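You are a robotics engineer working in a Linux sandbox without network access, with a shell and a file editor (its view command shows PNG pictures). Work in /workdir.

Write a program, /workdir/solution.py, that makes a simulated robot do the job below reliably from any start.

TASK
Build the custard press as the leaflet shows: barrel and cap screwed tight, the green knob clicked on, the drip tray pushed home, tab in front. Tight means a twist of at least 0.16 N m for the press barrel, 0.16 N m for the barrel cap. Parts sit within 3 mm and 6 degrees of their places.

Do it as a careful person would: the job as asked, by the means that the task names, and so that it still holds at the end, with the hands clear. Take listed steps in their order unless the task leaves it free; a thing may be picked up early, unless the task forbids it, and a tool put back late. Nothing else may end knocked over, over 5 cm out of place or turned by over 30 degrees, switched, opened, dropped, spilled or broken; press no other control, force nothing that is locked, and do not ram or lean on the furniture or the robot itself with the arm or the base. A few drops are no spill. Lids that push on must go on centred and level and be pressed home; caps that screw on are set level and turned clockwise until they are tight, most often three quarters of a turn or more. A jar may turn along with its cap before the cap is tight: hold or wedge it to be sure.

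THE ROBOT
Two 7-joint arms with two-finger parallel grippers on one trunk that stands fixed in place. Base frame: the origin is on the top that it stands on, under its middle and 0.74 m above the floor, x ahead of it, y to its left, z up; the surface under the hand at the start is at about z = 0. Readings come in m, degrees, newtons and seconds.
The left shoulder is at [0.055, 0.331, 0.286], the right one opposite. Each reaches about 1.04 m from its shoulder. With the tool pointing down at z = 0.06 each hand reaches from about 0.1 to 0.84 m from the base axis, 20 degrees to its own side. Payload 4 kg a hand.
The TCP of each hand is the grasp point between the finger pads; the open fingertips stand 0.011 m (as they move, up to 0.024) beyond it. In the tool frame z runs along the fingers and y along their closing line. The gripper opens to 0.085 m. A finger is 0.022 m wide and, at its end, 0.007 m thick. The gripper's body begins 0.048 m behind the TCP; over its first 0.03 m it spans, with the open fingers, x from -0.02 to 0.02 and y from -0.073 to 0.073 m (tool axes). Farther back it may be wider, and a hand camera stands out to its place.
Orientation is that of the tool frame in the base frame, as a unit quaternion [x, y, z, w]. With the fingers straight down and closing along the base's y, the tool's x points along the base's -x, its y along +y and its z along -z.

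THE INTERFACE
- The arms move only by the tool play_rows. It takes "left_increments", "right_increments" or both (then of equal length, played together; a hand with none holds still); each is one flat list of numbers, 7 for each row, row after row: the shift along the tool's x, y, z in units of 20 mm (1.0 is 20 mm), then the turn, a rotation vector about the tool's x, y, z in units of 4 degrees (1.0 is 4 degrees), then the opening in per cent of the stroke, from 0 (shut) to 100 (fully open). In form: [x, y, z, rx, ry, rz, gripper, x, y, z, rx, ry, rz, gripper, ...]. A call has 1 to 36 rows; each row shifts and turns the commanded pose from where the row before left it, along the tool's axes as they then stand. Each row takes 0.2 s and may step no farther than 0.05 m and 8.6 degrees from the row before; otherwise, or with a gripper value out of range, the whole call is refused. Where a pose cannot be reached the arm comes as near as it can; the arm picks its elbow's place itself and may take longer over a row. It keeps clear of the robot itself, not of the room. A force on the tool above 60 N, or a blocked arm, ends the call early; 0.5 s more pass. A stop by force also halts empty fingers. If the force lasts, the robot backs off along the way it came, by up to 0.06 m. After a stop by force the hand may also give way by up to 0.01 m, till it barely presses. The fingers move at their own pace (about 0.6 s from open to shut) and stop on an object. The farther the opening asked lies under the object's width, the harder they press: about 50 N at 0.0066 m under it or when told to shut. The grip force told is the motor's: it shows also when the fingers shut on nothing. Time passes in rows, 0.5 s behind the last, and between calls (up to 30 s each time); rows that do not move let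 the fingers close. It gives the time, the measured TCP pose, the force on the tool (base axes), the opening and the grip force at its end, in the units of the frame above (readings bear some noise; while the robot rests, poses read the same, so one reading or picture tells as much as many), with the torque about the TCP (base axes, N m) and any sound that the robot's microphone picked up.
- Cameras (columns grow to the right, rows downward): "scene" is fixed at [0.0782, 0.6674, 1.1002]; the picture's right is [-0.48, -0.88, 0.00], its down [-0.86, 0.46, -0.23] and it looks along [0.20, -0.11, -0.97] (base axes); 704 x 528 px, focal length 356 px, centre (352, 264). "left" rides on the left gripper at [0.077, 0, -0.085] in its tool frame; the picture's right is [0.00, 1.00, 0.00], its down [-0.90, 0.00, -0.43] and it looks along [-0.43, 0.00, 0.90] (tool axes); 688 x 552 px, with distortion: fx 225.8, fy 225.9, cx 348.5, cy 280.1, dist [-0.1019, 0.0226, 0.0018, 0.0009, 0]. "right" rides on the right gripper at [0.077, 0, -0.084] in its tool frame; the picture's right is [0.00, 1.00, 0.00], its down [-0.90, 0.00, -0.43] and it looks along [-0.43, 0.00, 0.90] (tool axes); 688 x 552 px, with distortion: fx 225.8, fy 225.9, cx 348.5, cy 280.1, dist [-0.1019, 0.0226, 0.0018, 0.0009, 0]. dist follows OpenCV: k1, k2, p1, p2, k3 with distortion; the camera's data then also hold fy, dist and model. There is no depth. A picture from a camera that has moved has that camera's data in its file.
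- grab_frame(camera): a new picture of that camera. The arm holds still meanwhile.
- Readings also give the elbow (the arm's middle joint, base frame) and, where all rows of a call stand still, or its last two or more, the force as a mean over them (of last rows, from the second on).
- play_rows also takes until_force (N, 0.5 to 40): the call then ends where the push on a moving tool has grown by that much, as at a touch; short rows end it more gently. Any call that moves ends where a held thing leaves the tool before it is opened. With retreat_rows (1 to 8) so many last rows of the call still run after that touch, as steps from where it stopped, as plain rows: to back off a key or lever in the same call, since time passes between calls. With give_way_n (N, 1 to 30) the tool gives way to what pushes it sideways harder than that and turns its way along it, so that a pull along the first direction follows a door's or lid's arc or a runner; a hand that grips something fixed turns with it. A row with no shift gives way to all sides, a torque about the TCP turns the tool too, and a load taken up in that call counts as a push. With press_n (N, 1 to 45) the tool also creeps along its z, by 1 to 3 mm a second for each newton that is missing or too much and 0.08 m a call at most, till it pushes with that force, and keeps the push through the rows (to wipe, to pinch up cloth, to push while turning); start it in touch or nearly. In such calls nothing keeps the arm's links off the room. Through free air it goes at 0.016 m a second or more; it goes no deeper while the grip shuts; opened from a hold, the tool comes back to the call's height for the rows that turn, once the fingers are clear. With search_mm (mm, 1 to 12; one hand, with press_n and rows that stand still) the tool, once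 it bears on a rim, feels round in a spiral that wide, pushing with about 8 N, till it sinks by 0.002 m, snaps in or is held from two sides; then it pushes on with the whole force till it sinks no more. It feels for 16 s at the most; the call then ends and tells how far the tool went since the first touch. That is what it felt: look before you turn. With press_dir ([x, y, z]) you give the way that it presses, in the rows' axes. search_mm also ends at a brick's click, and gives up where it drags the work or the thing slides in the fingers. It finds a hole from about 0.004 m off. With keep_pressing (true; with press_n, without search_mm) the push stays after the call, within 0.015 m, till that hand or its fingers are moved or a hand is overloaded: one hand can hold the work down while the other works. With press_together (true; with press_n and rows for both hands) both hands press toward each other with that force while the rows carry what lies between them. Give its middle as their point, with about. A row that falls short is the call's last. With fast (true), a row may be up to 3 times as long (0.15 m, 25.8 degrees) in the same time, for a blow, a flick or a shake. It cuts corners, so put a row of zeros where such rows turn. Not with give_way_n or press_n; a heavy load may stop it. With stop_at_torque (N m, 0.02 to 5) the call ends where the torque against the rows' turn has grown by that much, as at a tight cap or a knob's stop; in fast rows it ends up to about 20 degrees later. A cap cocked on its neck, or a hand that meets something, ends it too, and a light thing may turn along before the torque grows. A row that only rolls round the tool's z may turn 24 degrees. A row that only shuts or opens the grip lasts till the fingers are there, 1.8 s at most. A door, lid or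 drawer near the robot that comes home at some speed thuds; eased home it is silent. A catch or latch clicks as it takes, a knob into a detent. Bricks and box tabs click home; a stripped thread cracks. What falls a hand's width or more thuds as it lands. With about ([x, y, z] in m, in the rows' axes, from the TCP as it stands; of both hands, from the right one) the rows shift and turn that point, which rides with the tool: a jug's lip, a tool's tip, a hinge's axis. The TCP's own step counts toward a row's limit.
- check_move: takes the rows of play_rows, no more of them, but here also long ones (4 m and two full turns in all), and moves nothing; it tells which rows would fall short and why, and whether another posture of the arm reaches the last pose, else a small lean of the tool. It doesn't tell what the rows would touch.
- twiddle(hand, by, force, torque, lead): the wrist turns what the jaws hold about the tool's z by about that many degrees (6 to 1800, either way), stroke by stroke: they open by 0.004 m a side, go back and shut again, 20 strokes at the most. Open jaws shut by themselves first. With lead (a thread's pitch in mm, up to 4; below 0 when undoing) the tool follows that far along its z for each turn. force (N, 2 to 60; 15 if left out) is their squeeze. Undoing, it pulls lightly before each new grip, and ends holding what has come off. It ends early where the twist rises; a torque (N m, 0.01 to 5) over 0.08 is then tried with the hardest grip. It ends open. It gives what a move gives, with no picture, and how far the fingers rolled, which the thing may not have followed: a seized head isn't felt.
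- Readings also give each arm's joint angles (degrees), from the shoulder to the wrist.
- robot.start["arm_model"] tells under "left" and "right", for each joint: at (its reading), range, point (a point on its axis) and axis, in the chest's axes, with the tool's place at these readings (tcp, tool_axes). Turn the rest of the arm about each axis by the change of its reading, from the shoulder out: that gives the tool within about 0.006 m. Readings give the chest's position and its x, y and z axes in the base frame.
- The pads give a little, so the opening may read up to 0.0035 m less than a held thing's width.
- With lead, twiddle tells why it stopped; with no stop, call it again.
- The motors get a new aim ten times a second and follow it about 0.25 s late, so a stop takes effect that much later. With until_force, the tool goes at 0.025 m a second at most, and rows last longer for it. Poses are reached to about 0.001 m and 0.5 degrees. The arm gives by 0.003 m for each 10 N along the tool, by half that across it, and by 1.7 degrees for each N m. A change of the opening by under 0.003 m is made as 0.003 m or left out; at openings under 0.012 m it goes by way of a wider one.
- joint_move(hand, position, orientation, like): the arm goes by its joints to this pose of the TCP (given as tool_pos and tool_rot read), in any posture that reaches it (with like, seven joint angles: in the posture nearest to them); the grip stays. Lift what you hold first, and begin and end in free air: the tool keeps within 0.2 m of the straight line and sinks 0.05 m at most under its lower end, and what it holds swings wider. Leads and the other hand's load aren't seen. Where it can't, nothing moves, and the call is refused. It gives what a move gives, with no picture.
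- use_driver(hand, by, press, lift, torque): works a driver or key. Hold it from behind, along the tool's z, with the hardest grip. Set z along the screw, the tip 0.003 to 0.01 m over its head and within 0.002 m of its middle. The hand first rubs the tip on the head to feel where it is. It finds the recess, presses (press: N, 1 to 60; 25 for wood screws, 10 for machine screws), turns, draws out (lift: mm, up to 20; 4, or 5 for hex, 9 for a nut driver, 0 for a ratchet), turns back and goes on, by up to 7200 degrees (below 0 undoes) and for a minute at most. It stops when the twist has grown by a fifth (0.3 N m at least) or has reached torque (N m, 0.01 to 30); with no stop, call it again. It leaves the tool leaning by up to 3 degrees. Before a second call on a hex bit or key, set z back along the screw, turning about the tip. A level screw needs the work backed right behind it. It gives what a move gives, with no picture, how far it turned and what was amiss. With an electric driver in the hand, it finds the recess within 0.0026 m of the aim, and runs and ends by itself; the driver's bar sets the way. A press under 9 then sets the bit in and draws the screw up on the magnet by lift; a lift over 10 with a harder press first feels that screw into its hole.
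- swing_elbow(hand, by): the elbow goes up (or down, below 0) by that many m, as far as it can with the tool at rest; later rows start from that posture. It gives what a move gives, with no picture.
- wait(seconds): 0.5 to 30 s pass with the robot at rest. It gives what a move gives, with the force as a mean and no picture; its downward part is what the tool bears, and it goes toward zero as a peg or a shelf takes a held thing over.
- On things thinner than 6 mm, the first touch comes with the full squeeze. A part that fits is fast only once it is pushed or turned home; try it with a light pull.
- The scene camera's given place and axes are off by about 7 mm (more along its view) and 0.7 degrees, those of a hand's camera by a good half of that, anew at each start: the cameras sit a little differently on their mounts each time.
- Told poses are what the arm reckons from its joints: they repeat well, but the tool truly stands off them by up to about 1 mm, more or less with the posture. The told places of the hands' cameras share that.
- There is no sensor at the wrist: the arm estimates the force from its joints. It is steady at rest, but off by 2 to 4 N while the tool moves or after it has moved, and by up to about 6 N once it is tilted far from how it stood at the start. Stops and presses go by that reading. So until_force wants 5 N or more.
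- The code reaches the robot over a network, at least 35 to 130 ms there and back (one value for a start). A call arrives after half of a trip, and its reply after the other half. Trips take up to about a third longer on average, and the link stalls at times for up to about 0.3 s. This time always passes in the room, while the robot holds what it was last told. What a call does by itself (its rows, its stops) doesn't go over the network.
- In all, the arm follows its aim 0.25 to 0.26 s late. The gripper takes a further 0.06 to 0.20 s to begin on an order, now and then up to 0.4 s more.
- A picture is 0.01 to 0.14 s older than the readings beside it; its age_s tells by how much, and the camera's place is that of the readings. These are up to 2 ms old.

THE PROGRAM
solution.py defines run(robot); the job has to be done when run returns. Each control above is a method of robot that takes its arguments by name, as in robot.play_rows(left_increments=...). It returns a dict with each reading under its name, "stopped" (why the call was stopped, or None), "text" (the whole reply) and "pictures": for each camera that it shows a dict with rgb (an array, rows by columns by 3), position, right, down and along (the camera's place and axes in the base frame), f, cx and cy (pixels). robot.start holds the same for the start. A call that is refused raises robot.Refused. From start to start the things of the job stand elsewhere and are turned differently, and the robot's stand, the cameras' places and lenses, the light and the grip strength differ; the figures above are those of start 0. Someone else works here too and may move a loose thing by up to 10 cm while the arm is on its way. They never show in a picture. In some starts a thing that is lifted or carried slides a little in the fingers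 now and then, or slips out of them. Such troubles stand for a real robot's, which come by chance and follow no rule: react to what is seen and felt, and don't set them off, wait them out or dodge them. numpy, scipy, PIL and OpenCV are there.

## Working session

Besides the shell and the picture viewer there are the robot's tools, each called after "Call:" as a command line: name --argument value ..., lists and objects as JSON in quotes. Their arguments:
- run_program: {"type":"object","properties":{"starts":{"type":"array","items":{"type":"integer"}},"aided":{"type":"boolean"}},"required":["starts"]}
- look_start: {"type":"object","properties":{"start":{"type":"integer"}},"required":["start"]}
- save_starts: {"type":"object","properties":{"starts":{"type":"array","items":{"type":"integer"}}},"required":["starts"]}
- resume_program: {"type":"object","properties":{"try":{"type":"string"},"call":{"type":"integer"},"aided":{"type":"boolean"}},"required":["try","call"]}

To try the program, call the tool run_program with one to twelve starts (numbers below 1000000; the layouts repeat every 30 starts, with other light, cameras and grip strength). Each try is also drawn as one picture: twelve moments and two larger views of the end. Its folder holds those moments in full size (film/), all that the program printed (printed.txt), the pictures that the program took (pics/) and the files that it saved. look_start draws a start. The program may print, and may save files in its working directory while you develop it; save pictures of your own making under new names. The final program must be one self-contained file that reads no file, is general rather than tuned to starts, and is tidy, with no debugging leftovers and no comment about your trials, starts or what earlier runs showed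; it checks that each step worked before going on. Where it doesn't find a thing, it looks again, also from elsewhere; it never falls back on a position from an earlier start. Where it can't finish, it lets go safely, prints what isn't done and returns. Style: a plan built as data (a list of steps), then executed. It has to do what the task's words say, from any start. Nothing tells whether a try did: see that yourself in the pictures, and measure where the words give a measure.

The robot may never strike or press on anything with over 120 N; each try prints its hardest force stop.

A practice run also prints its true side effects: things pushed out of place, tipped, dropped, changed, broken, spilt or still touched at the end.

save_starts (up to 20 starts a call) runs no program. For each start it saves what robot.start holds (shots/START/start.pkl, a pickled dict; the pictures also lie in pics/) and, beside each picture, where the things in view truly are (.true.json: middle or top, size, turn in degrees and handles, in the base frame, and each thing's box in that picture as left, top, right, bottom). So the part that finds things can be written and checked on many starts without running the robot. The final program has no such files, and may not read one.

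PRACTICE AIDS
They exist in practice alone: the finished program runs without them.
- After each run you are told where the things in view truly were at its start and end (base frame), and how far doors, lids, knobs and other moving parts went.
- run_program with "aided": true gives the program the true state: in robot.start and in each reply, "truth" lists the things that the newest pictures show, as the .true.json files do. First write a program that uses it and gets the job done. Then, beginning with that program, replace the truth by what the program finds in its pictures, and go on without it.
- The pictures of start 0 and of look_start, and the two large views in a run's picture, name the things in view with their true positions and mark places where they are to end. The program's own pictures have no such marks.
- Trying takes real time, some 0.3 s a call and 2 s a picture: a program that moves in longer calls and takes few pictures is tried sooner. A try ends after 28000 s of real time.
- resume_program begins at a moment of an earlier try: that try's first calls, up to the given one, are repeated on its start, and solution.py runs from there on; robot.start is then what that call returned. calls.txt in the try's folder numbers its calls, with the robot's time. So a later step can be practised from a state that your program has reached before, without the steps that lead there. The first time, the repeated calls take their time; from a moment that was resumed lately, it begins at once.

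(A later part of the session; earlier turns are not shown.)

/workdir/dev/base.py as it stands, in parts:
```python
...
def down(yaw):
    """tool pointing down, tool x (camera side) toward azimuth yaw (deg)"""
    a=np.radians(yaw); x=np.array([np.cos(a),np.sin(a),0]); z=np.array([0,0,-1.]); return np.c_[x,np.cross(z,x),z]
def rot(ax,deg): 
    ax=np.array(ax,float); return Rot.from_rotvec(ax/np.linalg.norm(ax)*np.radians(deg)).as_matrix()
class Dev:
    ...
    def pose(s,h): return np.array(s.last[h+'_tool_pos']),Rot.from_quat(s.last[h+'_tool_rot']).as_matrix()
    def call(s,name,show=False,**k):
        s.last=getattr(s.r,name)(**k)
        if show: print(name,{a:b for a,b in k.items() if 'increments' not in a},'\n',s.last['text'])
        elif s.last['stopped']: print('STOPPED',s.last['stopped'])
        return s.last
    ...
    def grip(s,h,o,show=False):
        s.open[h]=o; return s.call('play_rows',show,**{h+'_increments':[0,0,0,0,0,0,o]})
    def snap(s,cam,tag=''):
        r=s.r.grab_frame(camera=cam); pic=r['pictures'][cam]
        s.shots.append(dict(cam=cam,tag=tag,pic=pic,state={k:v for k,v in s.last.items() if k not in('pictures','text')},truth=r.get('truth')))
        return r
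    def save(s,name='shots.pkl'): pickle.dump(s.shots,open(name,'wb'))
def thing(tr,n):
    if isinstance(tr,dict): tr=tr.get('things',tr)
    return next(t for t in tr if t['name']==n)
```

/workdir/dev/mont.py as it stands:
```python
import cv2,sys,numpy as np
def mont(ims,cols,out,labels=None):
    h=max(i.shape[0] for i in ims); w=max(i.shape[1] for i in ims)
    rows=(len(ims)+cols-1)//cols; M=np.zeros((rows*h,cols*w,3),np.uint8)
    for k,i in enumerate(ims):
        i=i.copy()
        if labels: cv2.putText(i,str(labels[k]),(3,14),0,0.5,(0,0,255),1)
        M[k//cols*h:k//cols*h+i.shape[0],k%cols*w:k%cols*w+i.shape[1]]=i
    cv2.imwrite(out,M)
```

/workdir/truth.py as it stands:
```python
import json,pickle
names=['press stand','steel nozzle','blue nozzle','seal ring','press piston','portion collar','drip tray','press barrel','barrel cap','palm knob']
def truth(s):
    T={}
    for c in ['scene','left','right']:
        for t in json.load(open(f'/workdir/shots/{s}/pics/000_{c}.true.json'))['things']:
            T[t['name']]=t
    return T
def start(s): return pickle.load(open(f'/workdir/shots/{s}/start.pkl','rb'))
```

View /workdir/v/a.png

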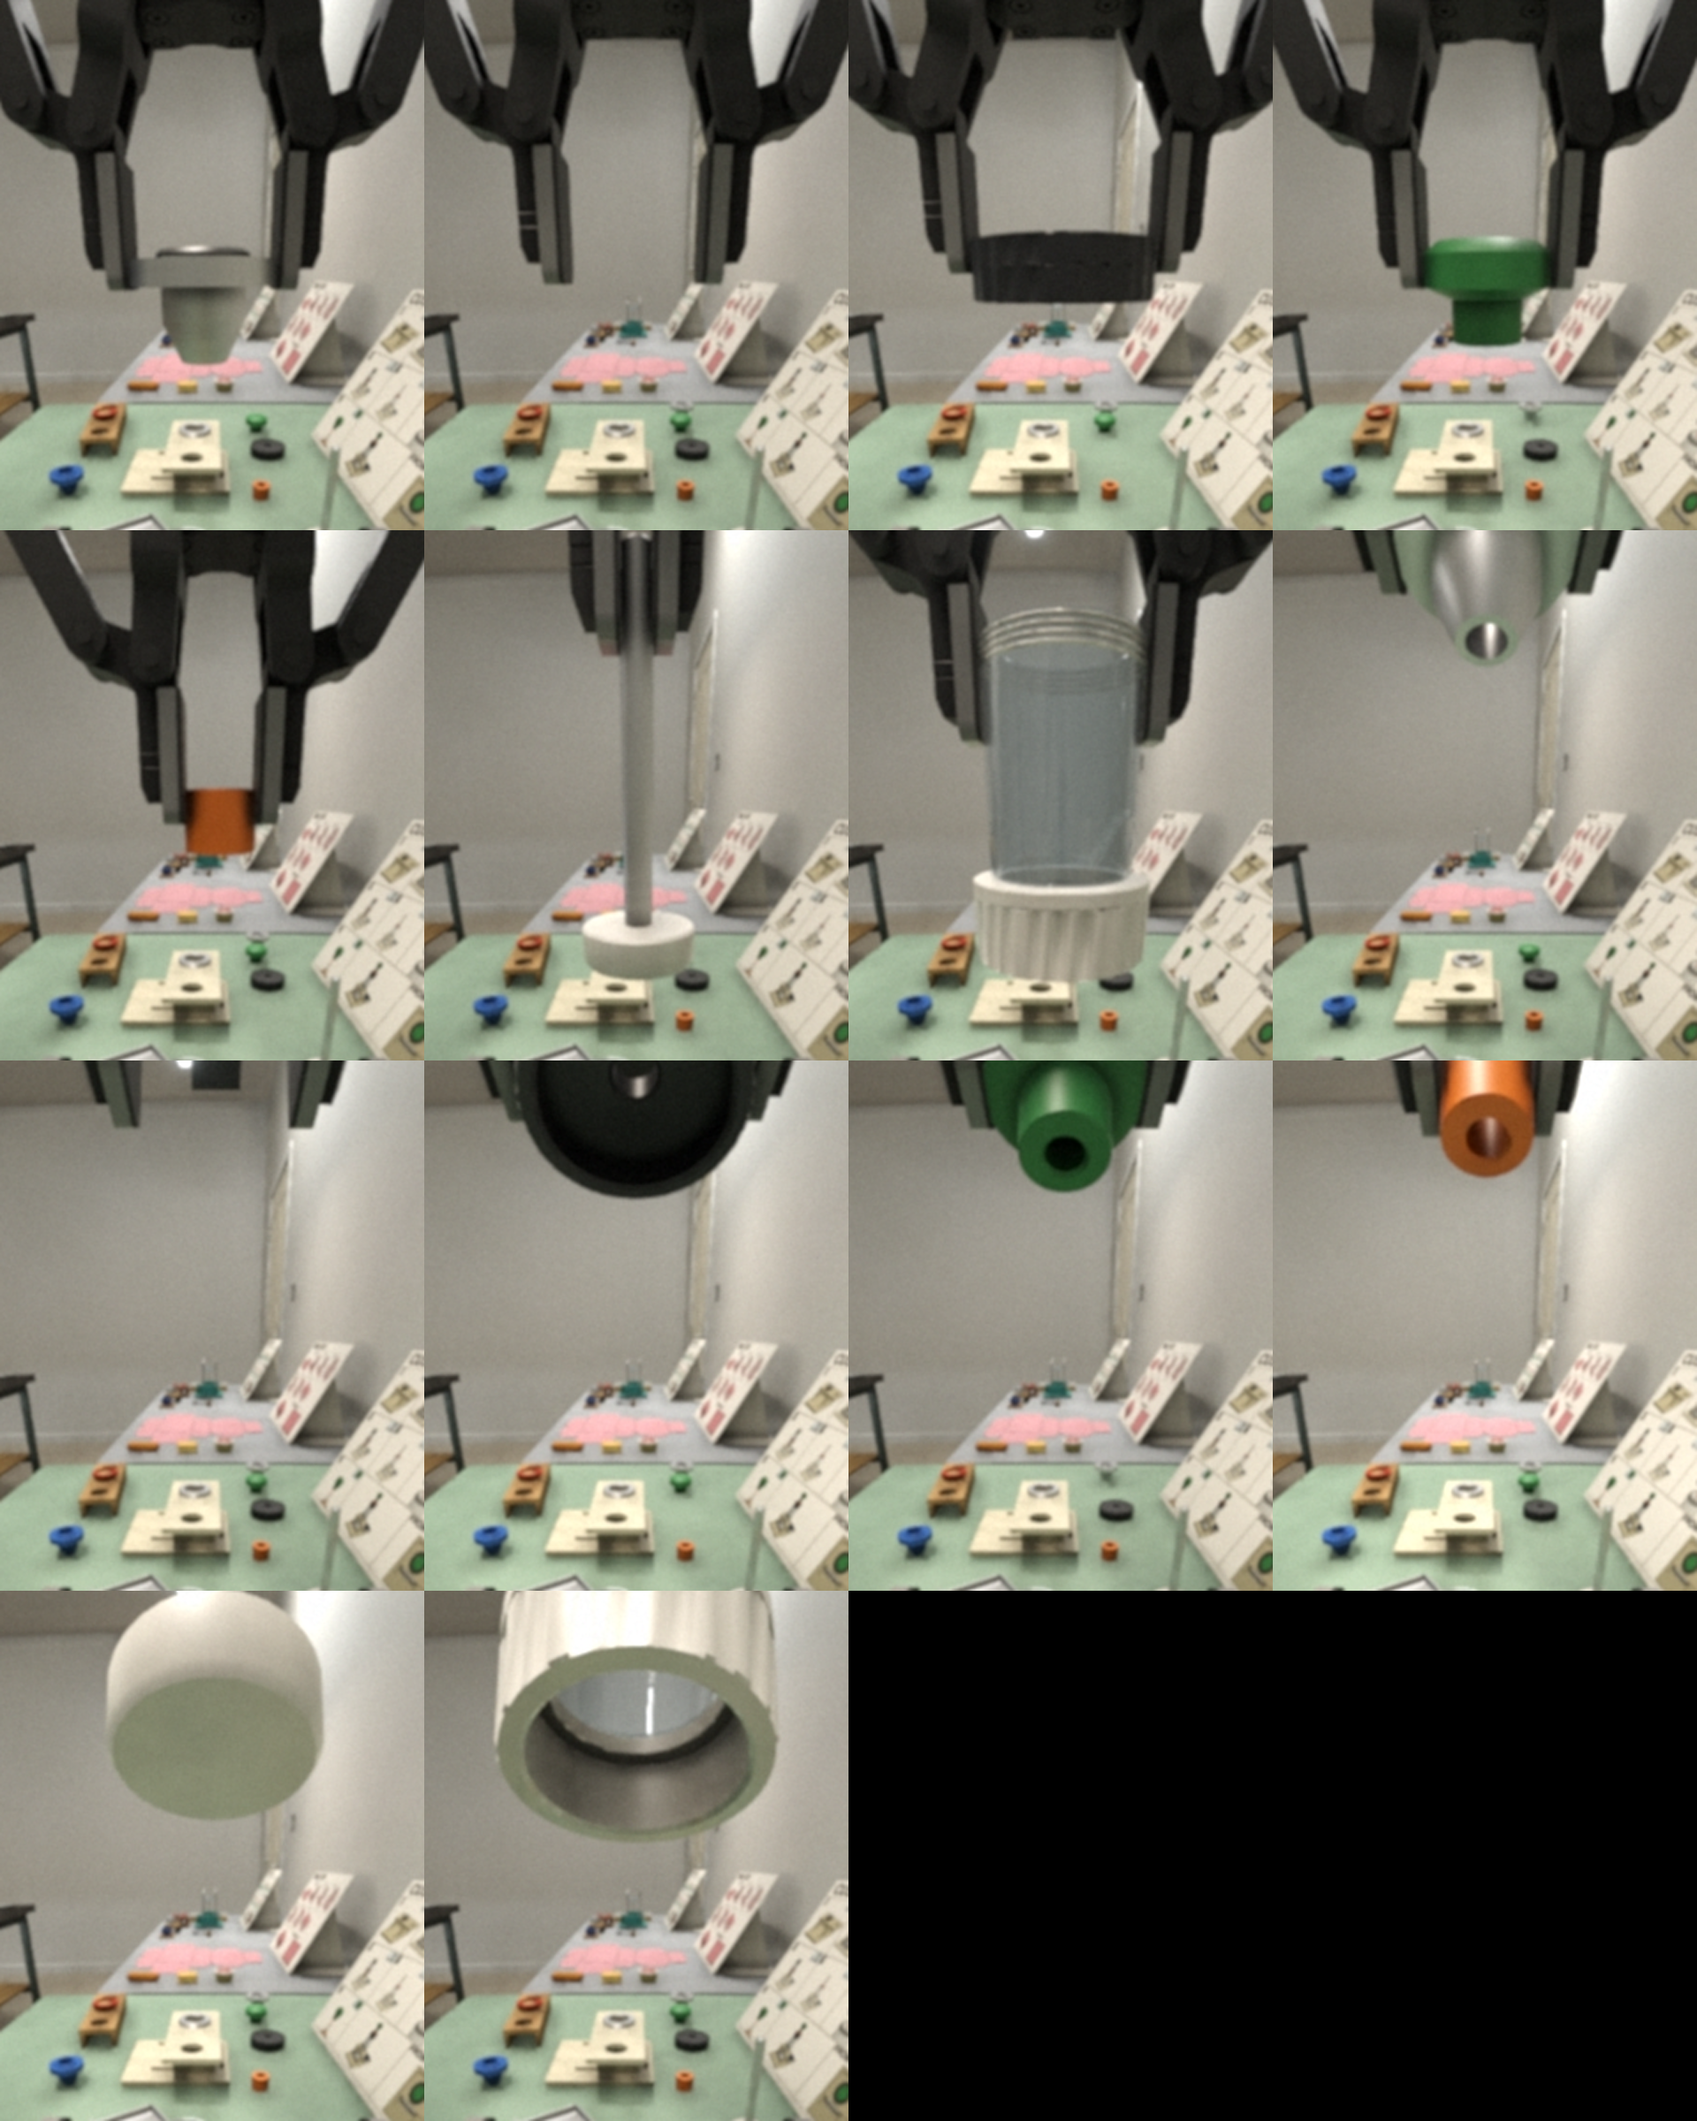

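```bash
cd /workdir; cat > dev/rect.py <<'E'
import cv2,numpy as np,pickle,sys
sys.path.insert(0,'/workdir/dev')
from mont import mont
from scipy.spatial.transform import Rotation as Rot
def proj(pic,P):
    R=np.array([pic['right'],pic['down'],pic['along']]); q=(P-pic['position'])@R.T
    x=q[...,0]/q[...,2]; y=q[...,1]/q[...,2]
    if 'dist' in pic:
        k1,k2,p1,p2,k3=pic['dist']; r2=x*x+y*y; g=1+k1*r2+k2*r2*r2
        x,y=x*g+2*p1*x*y+p2*(r2+2*x*x),y*g+p1*(r2+2*y*y)+2*p2*x*y
    return np.stack([pic['f']*x+pic['cx'],pic.get('fy',pic['f'])*y+pic['cy']],-1)
def rect(pic,o,ex,ey,xr,yr,res,gain=1):
    xs=np.arange(*xr,res); ys=np.arange(*yr,res)[::-1]
    P=o+xs[None,:,None]*np.array(ex)+ys[:,None,None]*np.array(ey)
    uv=proj(pic,P).astype(np.float32)
    im=cv2.remap(np.ascontiguousarray(pic['rgb'][...,::-1]),uv[...,0],uv[...,1],cv2.INTER_CUBIC)
    im=np.clip(255*(im/255.)**(1/gain),0,255).astype(np.uint8)
    for x in np.arange(np.ceil(xr[0]*100)/100,xr[1],0.01):
        for y in np.arange(np.ceil(yr[0]*100)/100,yr[1],0.01):
            cv2.drawMarker(im,(int(round((x-xr[0])/res)),int(round((ys[0]-y)/res))),(255,0,255) if min(abs(x),abs(y))<1e-4 else (0,0,255),0,5)
    return im
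E
python3 -c "
import sys; sys.path.insert(0,'dev')
from rect import *
S=pickle.load(open('runs/005_start3/shots.pkl','rb'))
ims=[]
for s in S:
    if s['tag'].endswith('side') and 'ring' not in s['tag']:
        o=np.array(s['state']['left_tool_pos']); print(s['tag'],o,s['pic']['position'])
        if 'piston' in s['tag']:
            ims+=[rect(s['pic'],o,[1,0,0],[0,0,1],(-.04,.04),yr,0.000125*1.6) for yr in[(-.06,.02),(-.14,-.06)]]
        elif 'barrel side' in s['tag']:
            ims+=[rect(s['pic'],o,[1,0,0],[0,0,1],(-.04,.04),yr,0.000125*1.6) for yr in[(-.06,.02),(-.11,-.03)]]
        else: ims.append(rect(s['pic'],o,[1,0,0],[0,0,1],(-.04,.04),(-.06,.02),0.000125*1.6,1.5 if 'cap' in s['tag'] else 1))
mont(ims,4,'v/a.png')
"
```

```text
steel nozzle side [0.3269 0.2202 0.2978] [0.3304 0.0804 0.2794]
barrel cap side [0.3307 0.2211 0.3009] [0.3304 0.0805 0.2794]
palm knob side [0.3307 0.22   0.2991] [0.3305 0.0804 0.2794]
portion collar side [0.3325 0.2211 0.2988] [0.3304 0.0805 0.2794]
press piston side [0.3296 0.2199 0.3492] [0.3304 0.0805 0.2793]
press barrel side [0.3301 0.2196 0.3205] [0.3305 0.0804 0.2794]
```

View /workdir/v/a.png

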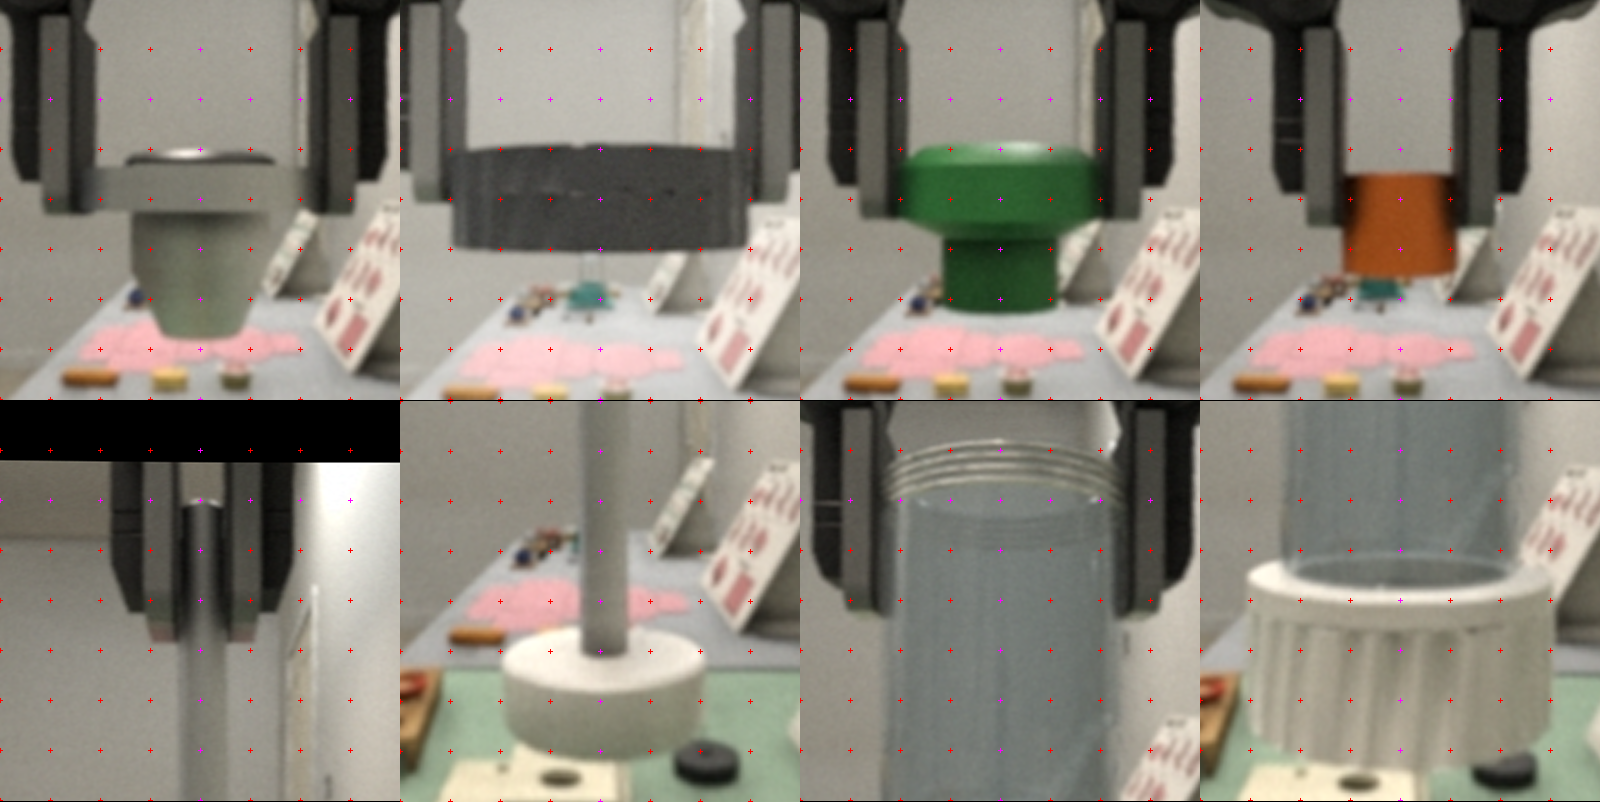

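```bash
cd /workdir; python3 -c "
import sys; sys.path.insert(0,'dev')
from mont import *
import pickle
S=pickle.load(open('runs/005_start3/shots.pkl','rb'))
L=[s for s in S if s['tag'].endswith('held') or s['tag']=='seal ring above']
for s in L: print(s['tag'],s['state']['left_tool_pos'],s['state']['left_gripper_width'],s['state']['left_grasp_force'])
ims=[cv2.resize(s['pic']['rgb'][190:400,248:448,::-1],None,fx=2,fy=2,interpolation=cv2.INTER_CUBIC) for s in L]
mont(ims,4,'v/a.png')
"
```

```text
steel nozzle held [0.4177, 0.8658, 0.2994] 0.0468 43.1
seal ring above [0.1271, 0.777, 0.1026] 0.0848 0.1
seal ring held [0.1268, 0.7758, 0.2988] 0.042 0.0
barrel cap held [0.4199, 0.6908, 0.2992] 0.0588 43.9
palm knob held [0.408, 0.796, 0.3] 0.0412 43.5
portion collar held [0.3927, 0.5491, 0.3007] 0.0239 43.6
press piston held [0.4505, 0.4388, 0.2995] 0.0101 43.6
press barrel held [0.3079, 0.3207, 0.3002] 0.0481 43.6
```

View /workdir/v/a.png

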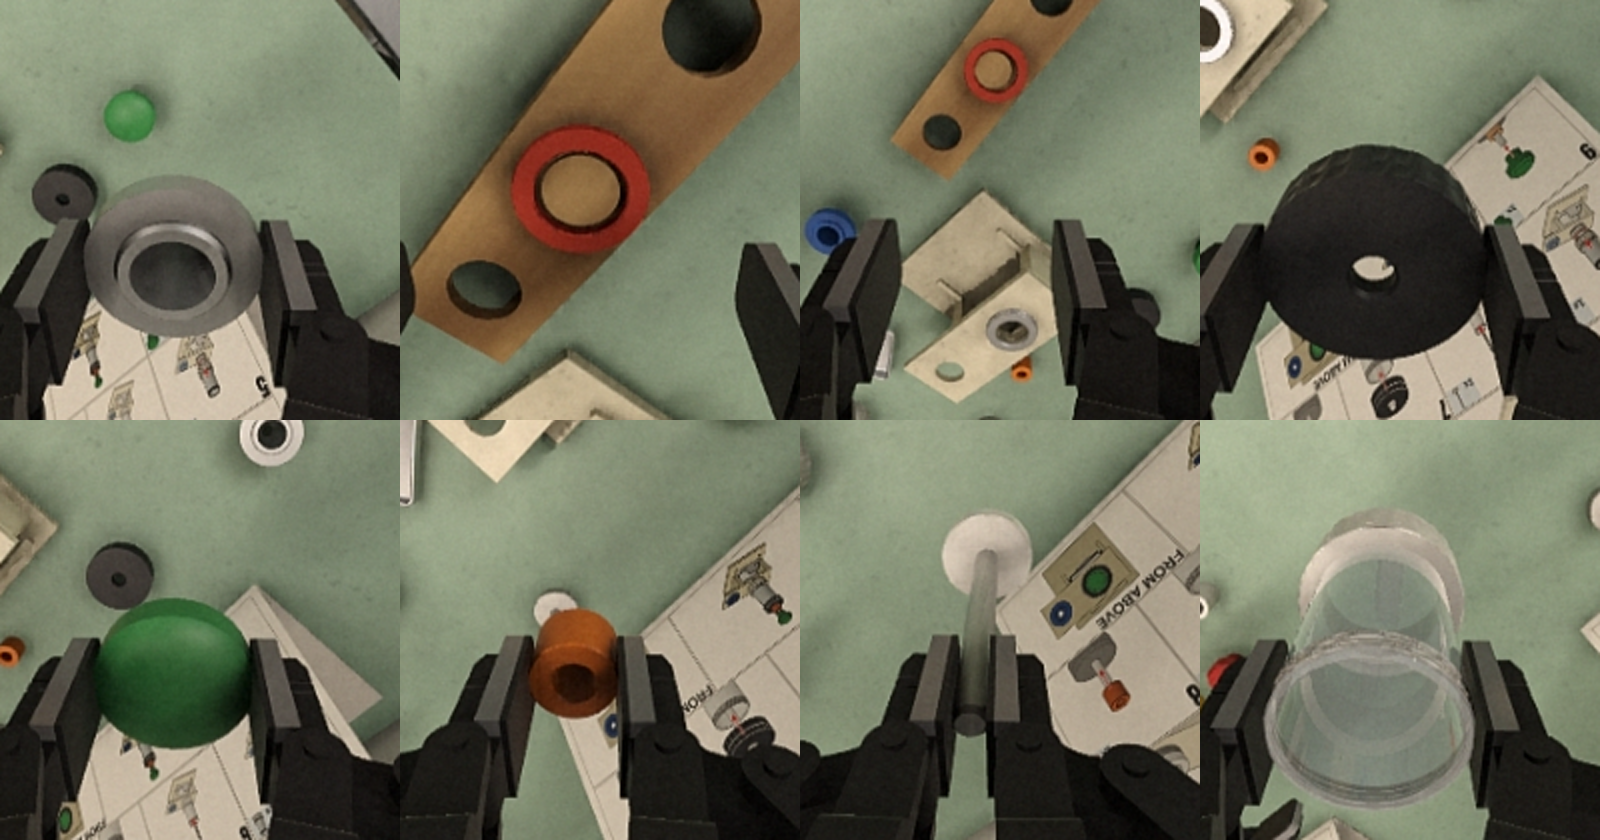

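```bash
cd /workdir; cat >> dev/base.py <<'E'
class Dev2(Dev):
    """dead-reckons the commanded pose"""
    def __init__(s,robot):
        super().__init__(robot); s.cmd={h:s.pose(h) for h in ('left','right')}
    def go(s,h,p,R=None,step=0.035,turn=7,show=False,v=False,**k):
        R=s.cmd[h][1] if R is None else R
        rows=s.rows(h,p,R,step,turn,start=s.cmd[h])
        for i in range(0,len(rows),36):
            s.call('play_rows',show,**{h+'_increments':[float(x) for r in rows[i:i+36] for x in r]},**k)
            if s.last['stopped']: break
        s.cmd[h]=(np.array(p,float),R) if not s.last['stopped'] else s.pose(h)
        q,Q=s.pose(h); e=q-p; a=np.degrees(Rot.from_matrix(Q@R.T).as_rotvec())
        if v or np.linalg.norm(e)>0.002: print('off by',e*1000,a,s.last[h+'_joint angles'],s.last[h+'_ft_force'])
        return s.last
def lookat(c,az,tilt,dist):
    """camera side toward az, tool leaning so that it comes from az"""
    R=down(az)@rot([0,1,0],-tilt)
    cam=np.array(c)-dist*(R@[-0.2,0,0.98])
    return cam-R@[0.077,0,-0.085],R
E
cat > dev/e3.py <<'E'
def run(robot):
    d=Dev2(robot); tr=robot.start['truth']; h='left'
    c=np.array(thing(tr,'press stand')['centre'])
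    d.go(h,[c[0],c[1],0.25],down(180),v=1)
    for az,tilt,dist in [(180,0,.22),(180,-20,.22),(135,0,.22),(90,0,.22),(90,25,.24),(45,0,.22),(0,0,.22),(0,25,.24),(-45,10,.22),(-90,0,.22),(-45,0,.3),(45,0,.3),(135,0,.3),(180,0,.3)]:
        p,R=lookat(c,az,tilt,dist); print(az,tilt,p); d.go(h,p,R,v=1); d.snap(h,'stand')
    r=d.call('wait',seconds=2); print(d.pose(h)[0]-p)
    c=np.array(thing(tr,'drip tray')['centre'])
    for az,tilt,dist in [(180,0,.2),(135,0,.2),(90,10,.2),(45,20,.2),(0,25,.2),(90,0,.3)]:
        p,R=lookat(c,az,tilt,dist); print(az,tilt,p); d.go(h,p,R,v=1); d.snap(h,'tray')
    c=np.array(thing(tr,'seal ring')['centre'])
    d.go(h,[0.3,0.6,0.25],down(135))
    for az,tilt,dist in [(180,0,.2),(180,25,.2),(90,30,.2),(135,0,.15)]:
        p,R=lookat(c,az,tilt,dist); print(az,tilt,p); d.go(h,p,R,v=1); d.snap(h,'ring')
    for z,o in [(0.065,52),(0.065,48),(0.063,44),(0.065,38)]:
        d.grip(h,70); d.go(h,[c[0],c[1],0.09],down(135),v=1); d.go(h,[c[0],c[1],z],step=0.01,v=1)
        r=d.grip(h,o); print(z,o,r['left_gripper_width'],r['left_grasp_force'],r['left_ft_force']); d.snap(h,'ring grip')
        r=d.go(h,[c[0],c[1],z+0.02],step=0.005); print(r['left_gripper_width'],r['left_grasp_force'],thing(d.snap(h,'ring up')['truth'],'seal ring'))
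        d.go(h,[c[0],c[1],z+0.001],step=0.005)
    d.save()
E
cat dev/base.py dev/e3.py > solution.py
```

```text
(no output)
```

Call:
run_program --starts '[4]' --aided true

```text
start 4: the program ran to its end; ended at 78 s after 83 calls; force stops 0; side effects: none; picture: runs/006_start4/film.png
truly, at the start (base frame, m): press stand middle [0.4, 0.493, 0.037], turned 88.0 degrees; steel nozzle middle [0.19, 0.511, 0.018], turned 72.0 degrees; blue nozzle middle [0.109, 0.667, 0.018], turned 178.0 degrees; seal ring middle [0.238, 0.705, 0.046], turned 91.0 degrees; press piston middle [0.409, 0.361, 0.062], turned 175.0 degrees; portion collar middle [0.473, 0.357, 0.01], turned 23.0 degrees; drip tray middle [0.189, 0.382, 0.018], turned 124.0 degrees; press barrel middle [0.318, 0.302, 0.048], turned 124.0 degrees; barrel cap middle [0.351, 0.643, 0.009], turned 128.0 degrees; palm knob middle [0.443, 0.693, 0.016], turned -29.0 degrees; lifting knob middle [0.32, -0.02, 0.018], turned 90.0 degrees; short sleeve middle [0.255, 0.023, 0.015], turned 90.0 degrees; long sleeve middle [0.255, -0.04, 0.03], turned 90.0 degrees; brown egg middle [0.314, -0.116, 0.036], turned 90.0 degrees; brown egg middle [0.246, -0.116, 0.036], turned 90.0 degrees; custard press leaflet middle [0.614, 0.524, 0.133], turned -89.0 degrees
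truly, at the end (base frame, m): press stand middle [0.4, 0.493, 0.037], turned 88.0 degrees; steel nozzle middle [0.19, 0.511, 0.018], turned 72.0 degrees; blue nozzle middle [0.109, 0.667, 0.018], turned 178.0 degrees; seal ring middle [0.238, 0.705, 0.046], turned 91.0 degrees; press piston middle [0.409, 0.361, 0.062], turned 175.0 degrees; portion collar middle [0.473, 0.357, 0.01], turned 23.0 degrees; drip tray middle [0.189, 0.382, 0.018], turned 124.0 degrees; press barrel middle [0.318, 0.302, 0.048], turned 124.0 degrees; barrel cap middle [0.351, 0.643, 0.009], turned 128.0 degrees; palm knob middle [0.443, 0.693, 0.016], turned -29.0 degrees; lifting knob middle [0.32, -0.02, 0.018], turned 90.0 degrees; short sleeve middle [0.255, 0.023, 0.015], turned 90.0 degrees; long sleeve middle [0.255, -0.04, 0.03], turned 90.0 degrees; brown egg middle [0.314, -0.116, 0.036], turned 90.0 degrees; brown egg middle [0.246, -0.116, 0.036], turned 90.0 degrees; egg holder middle [0.28, -0.15, 0.011], turned -90.0 degrees
, 121.3, 128.0, -11.1, 82.7, -175.5] [1.2, -2.4, 1.2]
0.065 52 0.0444 0.1 [1.3, -2.4, 1.2]
off by [ -56.9 -329.9  166.3] [17.3124 14.7826 98.1482] [72.6, 32.9, 121.4, 127.7, -11.1, 83.1, -175.5] [0.9, -1.6, 0.4]
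0.0444 0.1 {'name': 'seal ring', 'centre': [0.238, 0.705, 0.046], 'size': [0.047, 0.047, 0.006], 'yaw': 91.0, 'tilt': 0, 'foot_top_z': [0.043, 0.049]}
off by [ -56.7 -329.7  184.2] [17.3124 14.7826 98.1482] [72.4, 32.9, 121.2, 127.9, -11.2, 82.9, -175.5] [1.2, -1.8, 0.9]
off by [ -56.8 -329.8  161.8] [17.3124 14.7826 98.1482] [72.6, 32.9, 121.6, 127.7, -11.1, 83.3, -175.4] [1.2, -1.6, 0.3]
off by [ -56.8 -329.8  185.7] [17.3124 14.7826 98.1482] [72.5, 33.0, 121.3, 127.8, -11.2, 83.0, -175.4] [0.8, -1.4, 0.9]
0.065 48 0.0413 0.1 [0.8, -1.5, 1.0]
off by [ -56.8 -329.8  165.7] [17.3124 14.7826 98.1482] [72.5, 33.0, 121.3, 127.8, -11.2, 83.0, -175.4] [0.9, -1.5, 1.0]
0.0413 0.1 {'name': 'seal ring', 'centre': [0.238, 0.705, 0.046], 'size': [0.047, 0.047, 0.006], 'yaw': 91.0, 'tilt': 0, 'foot_top_z': [0.043, 0.049]}
off by [ -56.8 -329.8  184.7] [17.3124 14.7826 98.1482] [72.5, 33.0, 121.3, 127.8, -11.2, 83.0, -175.4] [0.9, -1.5, 1.0]
off by [ -56.9 -330.1  161.6] [17.3124 14.7826 98.1482] [72.5, 33.0, 121.5, 127.7, -11.1, 83.3, -175.3] [0.9, -1.4, 0.2]
off by [ -56.9 -329.6  187.7] [17.3124 14.7826 98.1482] [72.4, 33.0, 121.3, 127.8, -11.2, 83.0, -175.3] [1.2, -1.2, 1.0]
0.063 44 0.0372 0.0 [1.2, -1.2, 0.9]
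off by [ -56.8 -329.9  168.6] [17.3124 14.7826 98.1482] [72.5, 33.1, 121.5, 127.7, -11.1, 83.3, -175.3] [1.2, -1.1, 0.4]
0.0372 0.1 {'name': 'seal ring', 'centre': [0.238, 0.705, 0.046], 'size': [0.047, 0.047, 0.006], 'yaw': 91.0, 'tilt': 0, 'foot_top_z': [0.043, 0.049]}
off by [ -56.8 -329.7  186.6] [17.3124 14.7826 98.1482] [72.3, 33.1, 121.3, 127.8, -11.2, 83.0, -175.3] [1.2, -0.8, 0.8]
off by [ -56.8 -329.8  161.5] [17.3124 14.7826 98.1482] [72.4, 33.1, 121.5, 127.7, -11.2, 83.2, -175.2] [1.3, -0.7, 0.5]
off by [ -56.7 -329.6  185.6] [17.3124 14.7826 98.1482] [72.3, 33.1, 121.3, 127.9, -11.3, 83.0, -175.2] [1.4, -0.6, 1.1]
0.065 38 0.0324 0.0 [1.4, -0.6, 1.2]
off by [ -56.8 -329.9  166.3] [17.3124 14.7826 98.1482] [72.4, 33.1, 121.5, 127.7, -11.2, 83.2, -175.2] [1.3, -0.6, 0.6]
0.0324 0.1 {'name': 'seal ring', 'centre': [0.238, 0.705, 0.046], 'size': [0.047, 0.047, 0.006], 'yaw': 91.0, 'tilt': 0, 'foot_top_z': [0.043, 0.049]}
off by [ -56.8 -329.8  184.2] [17.4772 14.8482 98.2342] [72.2, 33.1, 121.3, 127.9, -11.3, 83.0, -175.2] [0.9, -0.5, 0.9]
```

```bash
cd /workdir; head -34 runs/006_start4/printed.txt | cut -c1-170
```

```text
off by [ 0.1 -0.5  0.4] [ 0.2292 -0.1146  0.    ] [-3.3, 13.2, 27.6, 103.7, -6.6, 64.6, -146.8] [0.2, 0.1, 0.6]
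180 0 [0.433  0.493  0.1676]
off by [ 0.3 -0.1 -0.1] [0.     0.1146 0.    ] [-4.9, 23.7, 25.7, 106.8, -12.6, 52.4, -143.5] [-0.5, -0.4, 0.5]
180 -20 [0.4757 0.493  0.1484]
off by [ 0.5223 -0.6     1.2628] [0.0398 0.0359 0.2256] [-2.6, 42.7, 26.5, 80.5, -9.3, 78.6, -151.2] [0.3, -0.6, 1.5]
135 0 [0.4233 0.4697 0.1676]
off by [ 0.5655 -0.3655  0.2   ] [ 0.      0.     -0.0282] [-9.8, 20.8, 14.9, 109.6, -6.8, 50.4, -106.9] [0.4, -0.1, 1.0]
90 0 [0.4    0.46   0.1676]
off by [ 0.8 -0.2  0.1] [-0.     -0.1621 -0.3242] [-18.6, 17.8, 3.2, 113.9, -1.3, 48.2, -67.3] [0.5, -0.3, 0.8]
90 25 [0.4    0.5302 0.1854]
off by [ 0.6    -0.4943  0.4166] [-0.1631 -0.0351 -0.1582] [-45.2, 31.2, -1.4, 93.8, -17.8, 73.9, -38.1] [-1.2, -0.6, 0.5]
45 0 [0.3767 0.4697 0.1676]
off by [ 0.2345 -0.7655  0.1   ] [ 0.1679  0.1936 -0.0776] [-30.2, 16.3, -8.0, 116.6, 3.2, 47.4, -24.6] [0.8, 1.2, 0.9]
0 0 [0.367  0.493  0.1676]
off by [ 0.5 -0.1 -0.3] [ 0.      0.2292 -0.1146] [-40.9, 17.2, -16.1, 115.9, 6.5, 47.8, 21.3] [1.8, -1.2, 1.1]
0 25 [0.4372 0.493  0.1854]
off by [0.6057 0.4    0.0166] [-0.199  -0.0419  0.1615] [-26.2, 39.0, -14.0, 80.5, 14.1, 86.4, 9.2] [1.0, -1.5, 1.4]
-45 10 [0.3931 0.4999 0.1713]
off by [ 0.4439 -0.7439  0.4537] [ 0.0397 -0.0769 -0.1054] [-38.6, 23.6, -25.6, 108.0, 22.2, 57.7, 46.4] [1.3, -0.9, 1.2]
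-90 0 [0.4    0.526  0.1676]
off by [ 0.1  0.1 -0.8] [ 0.081   0.2431 -0.3242] [-59.5, 27.1, -41.1, 107.6, 22.0, 53.6, 98.4] [0.4, -0.7, 1.2]
-45 0 [0.388 0.505 0.246]
off by [1.4208 0.1792 0.6   ] [-0.0439 -0.1059  0.0776] [-54.7, 15.5, -33.3, 103.1, 9.3, 64.1, 63.2] [0.5, 0.5, -0.1]
45 0 [0.388 0.481 0.246]
off by [ 0.9208 -0.0792  0.    ] [-0.2995  0.1241  0.178 ] [-38.8, 12.3, -16.6, 105.2, 3.6, 63.3, -24.3] [1.4, 0.9, 0.4]
135 0 [0.412 0.481 0.246]
off by [ 1.0792 -0.6792  0.4   ] [-0.1058  0.0438 -0.0282] [-26.1, 14.1, -3.5, 102.0, 0.9, 64.0, -112.7] [0.6, -0.7, 1.0]
180 0 [0.417 0.493 0.246]
off by [ 0.3 -0.5  0. ] [-0.1146  0.     -0.1146] [-22.4, 15.0, 2.9, 100.7, -0.9, 64.3, -154.3] [0.0, -1.8, 0.5]
[ 0.0003 -0.0005 -0.0001]
180 0 [0.226 0.382 0.129]
off by [ 1.2 -0.2  2.2] [ 0.1146  0.573  -0.2292] [-80.1, 7.0, -66.3, 144.9, 12.1, 33.4, -176.1] [1.2, 0.5, 0.6]
135 0 [0.2152 0.3558 0.129 ]
off by [12.337 25.963  2.2  ] [ 0.3335  0.4981 44.7704] [-80.0, 7.0, -66.2, 144.9, 12.0, 33.4, -176.0] [1.2, 0.7, 0.6]
```

```bash
cd /workdir; python3 -c "
from truth import *
for s in range(30):
    for n,t in truth(s).items():
        if n in names and t['tilt']: print(s,t['name'],t['centre'],t['yaw'],t['tilt'],t['foot_top_z'])
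"; python3 -c "
import sys; sys.path.insert(0,'dev')
from rect import *
S=pickle.load(open('runs/006_start4/shots.pkl','rb'))
ims=[cv2.resize(s['pic']['rgb'][90:350,198:498,::-1],None,fx=2,fy=2,interpolation=cv2.INTER_CUBIC) for s in [S[i] for i in (1,4,7,8,9,14)]]
mont(ims,3,'v/a.png')
"
```

```text
0 press barrel [0.171, 0.352, 0.028] 68.0 95 [-0.006, 0.062]
14 steel nozzle [0.119, 0.789, 0.016] -79.0 58 [-0.014, 0.047]
14 press barrel [0.103, 0.209, 0.028] 95.0 95 [-0.006, 0.062]
16 press barrel [0.099, 0.08, 0.028] -4.0 95 [-0.006, 0.062]
18 steel nozzle [0.429, 0.542, 0.016] -56.0 59 [-0.017, 0.049]
23 press barrel [0.062, 0.118, 0.028] 29.0 95 [-0.006, 0.062]
25 press barrel [0.309, 0.344, 0.028] 161.0 95 [-0.006, 0.062]
27 steel nozzle [0.399, 0.54, 0.016] 9.0 58 [-0.02, 0.053]
28 steel nozzle [0.186, 0.933, 0.016] -163.0 59 [-0.017, 0.049]
```

View /workdir/v/a.png

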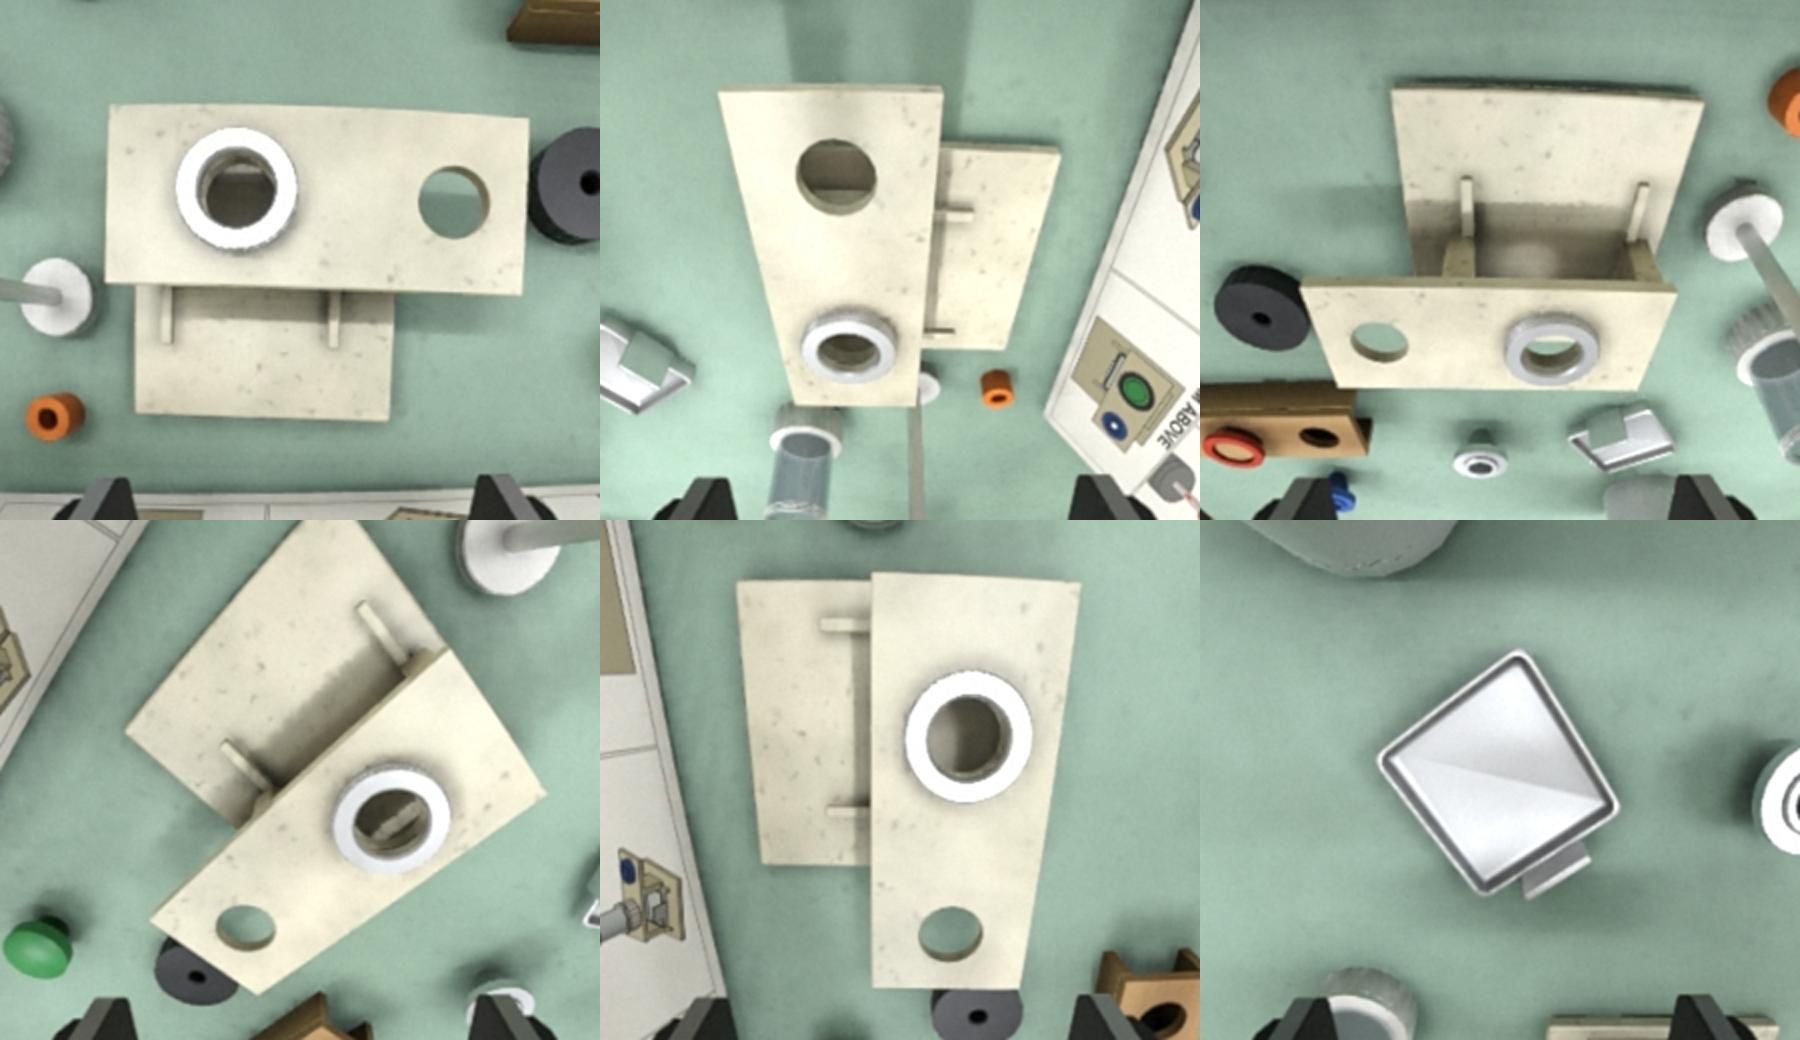

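```bash
cd /workdir; python3 -c "
import sys; sys.path.insert(0,'dev')
from rect import *
S=pickle.load(open('runs/006_start4/shots.pkl','rb'))
a=np.radians(88); ex=np.array([np.cos(a),np.sin(a),0]); ey=np.array([-ex[1],ex[0],0])
o=np.array([.4,.493,0])-0.027*ex+0.028*ey
ims=[rect(S[i]['pic'],o+[0,0,z],ex,ey,(-.07,.13),(-.11,.06),0.00025) for i,z in ((7,0.008),(7,0.064),(1,0.008),(1,0.064))]
mont(ims,2,'v/a.png')
"
```

```text
(no output)
```

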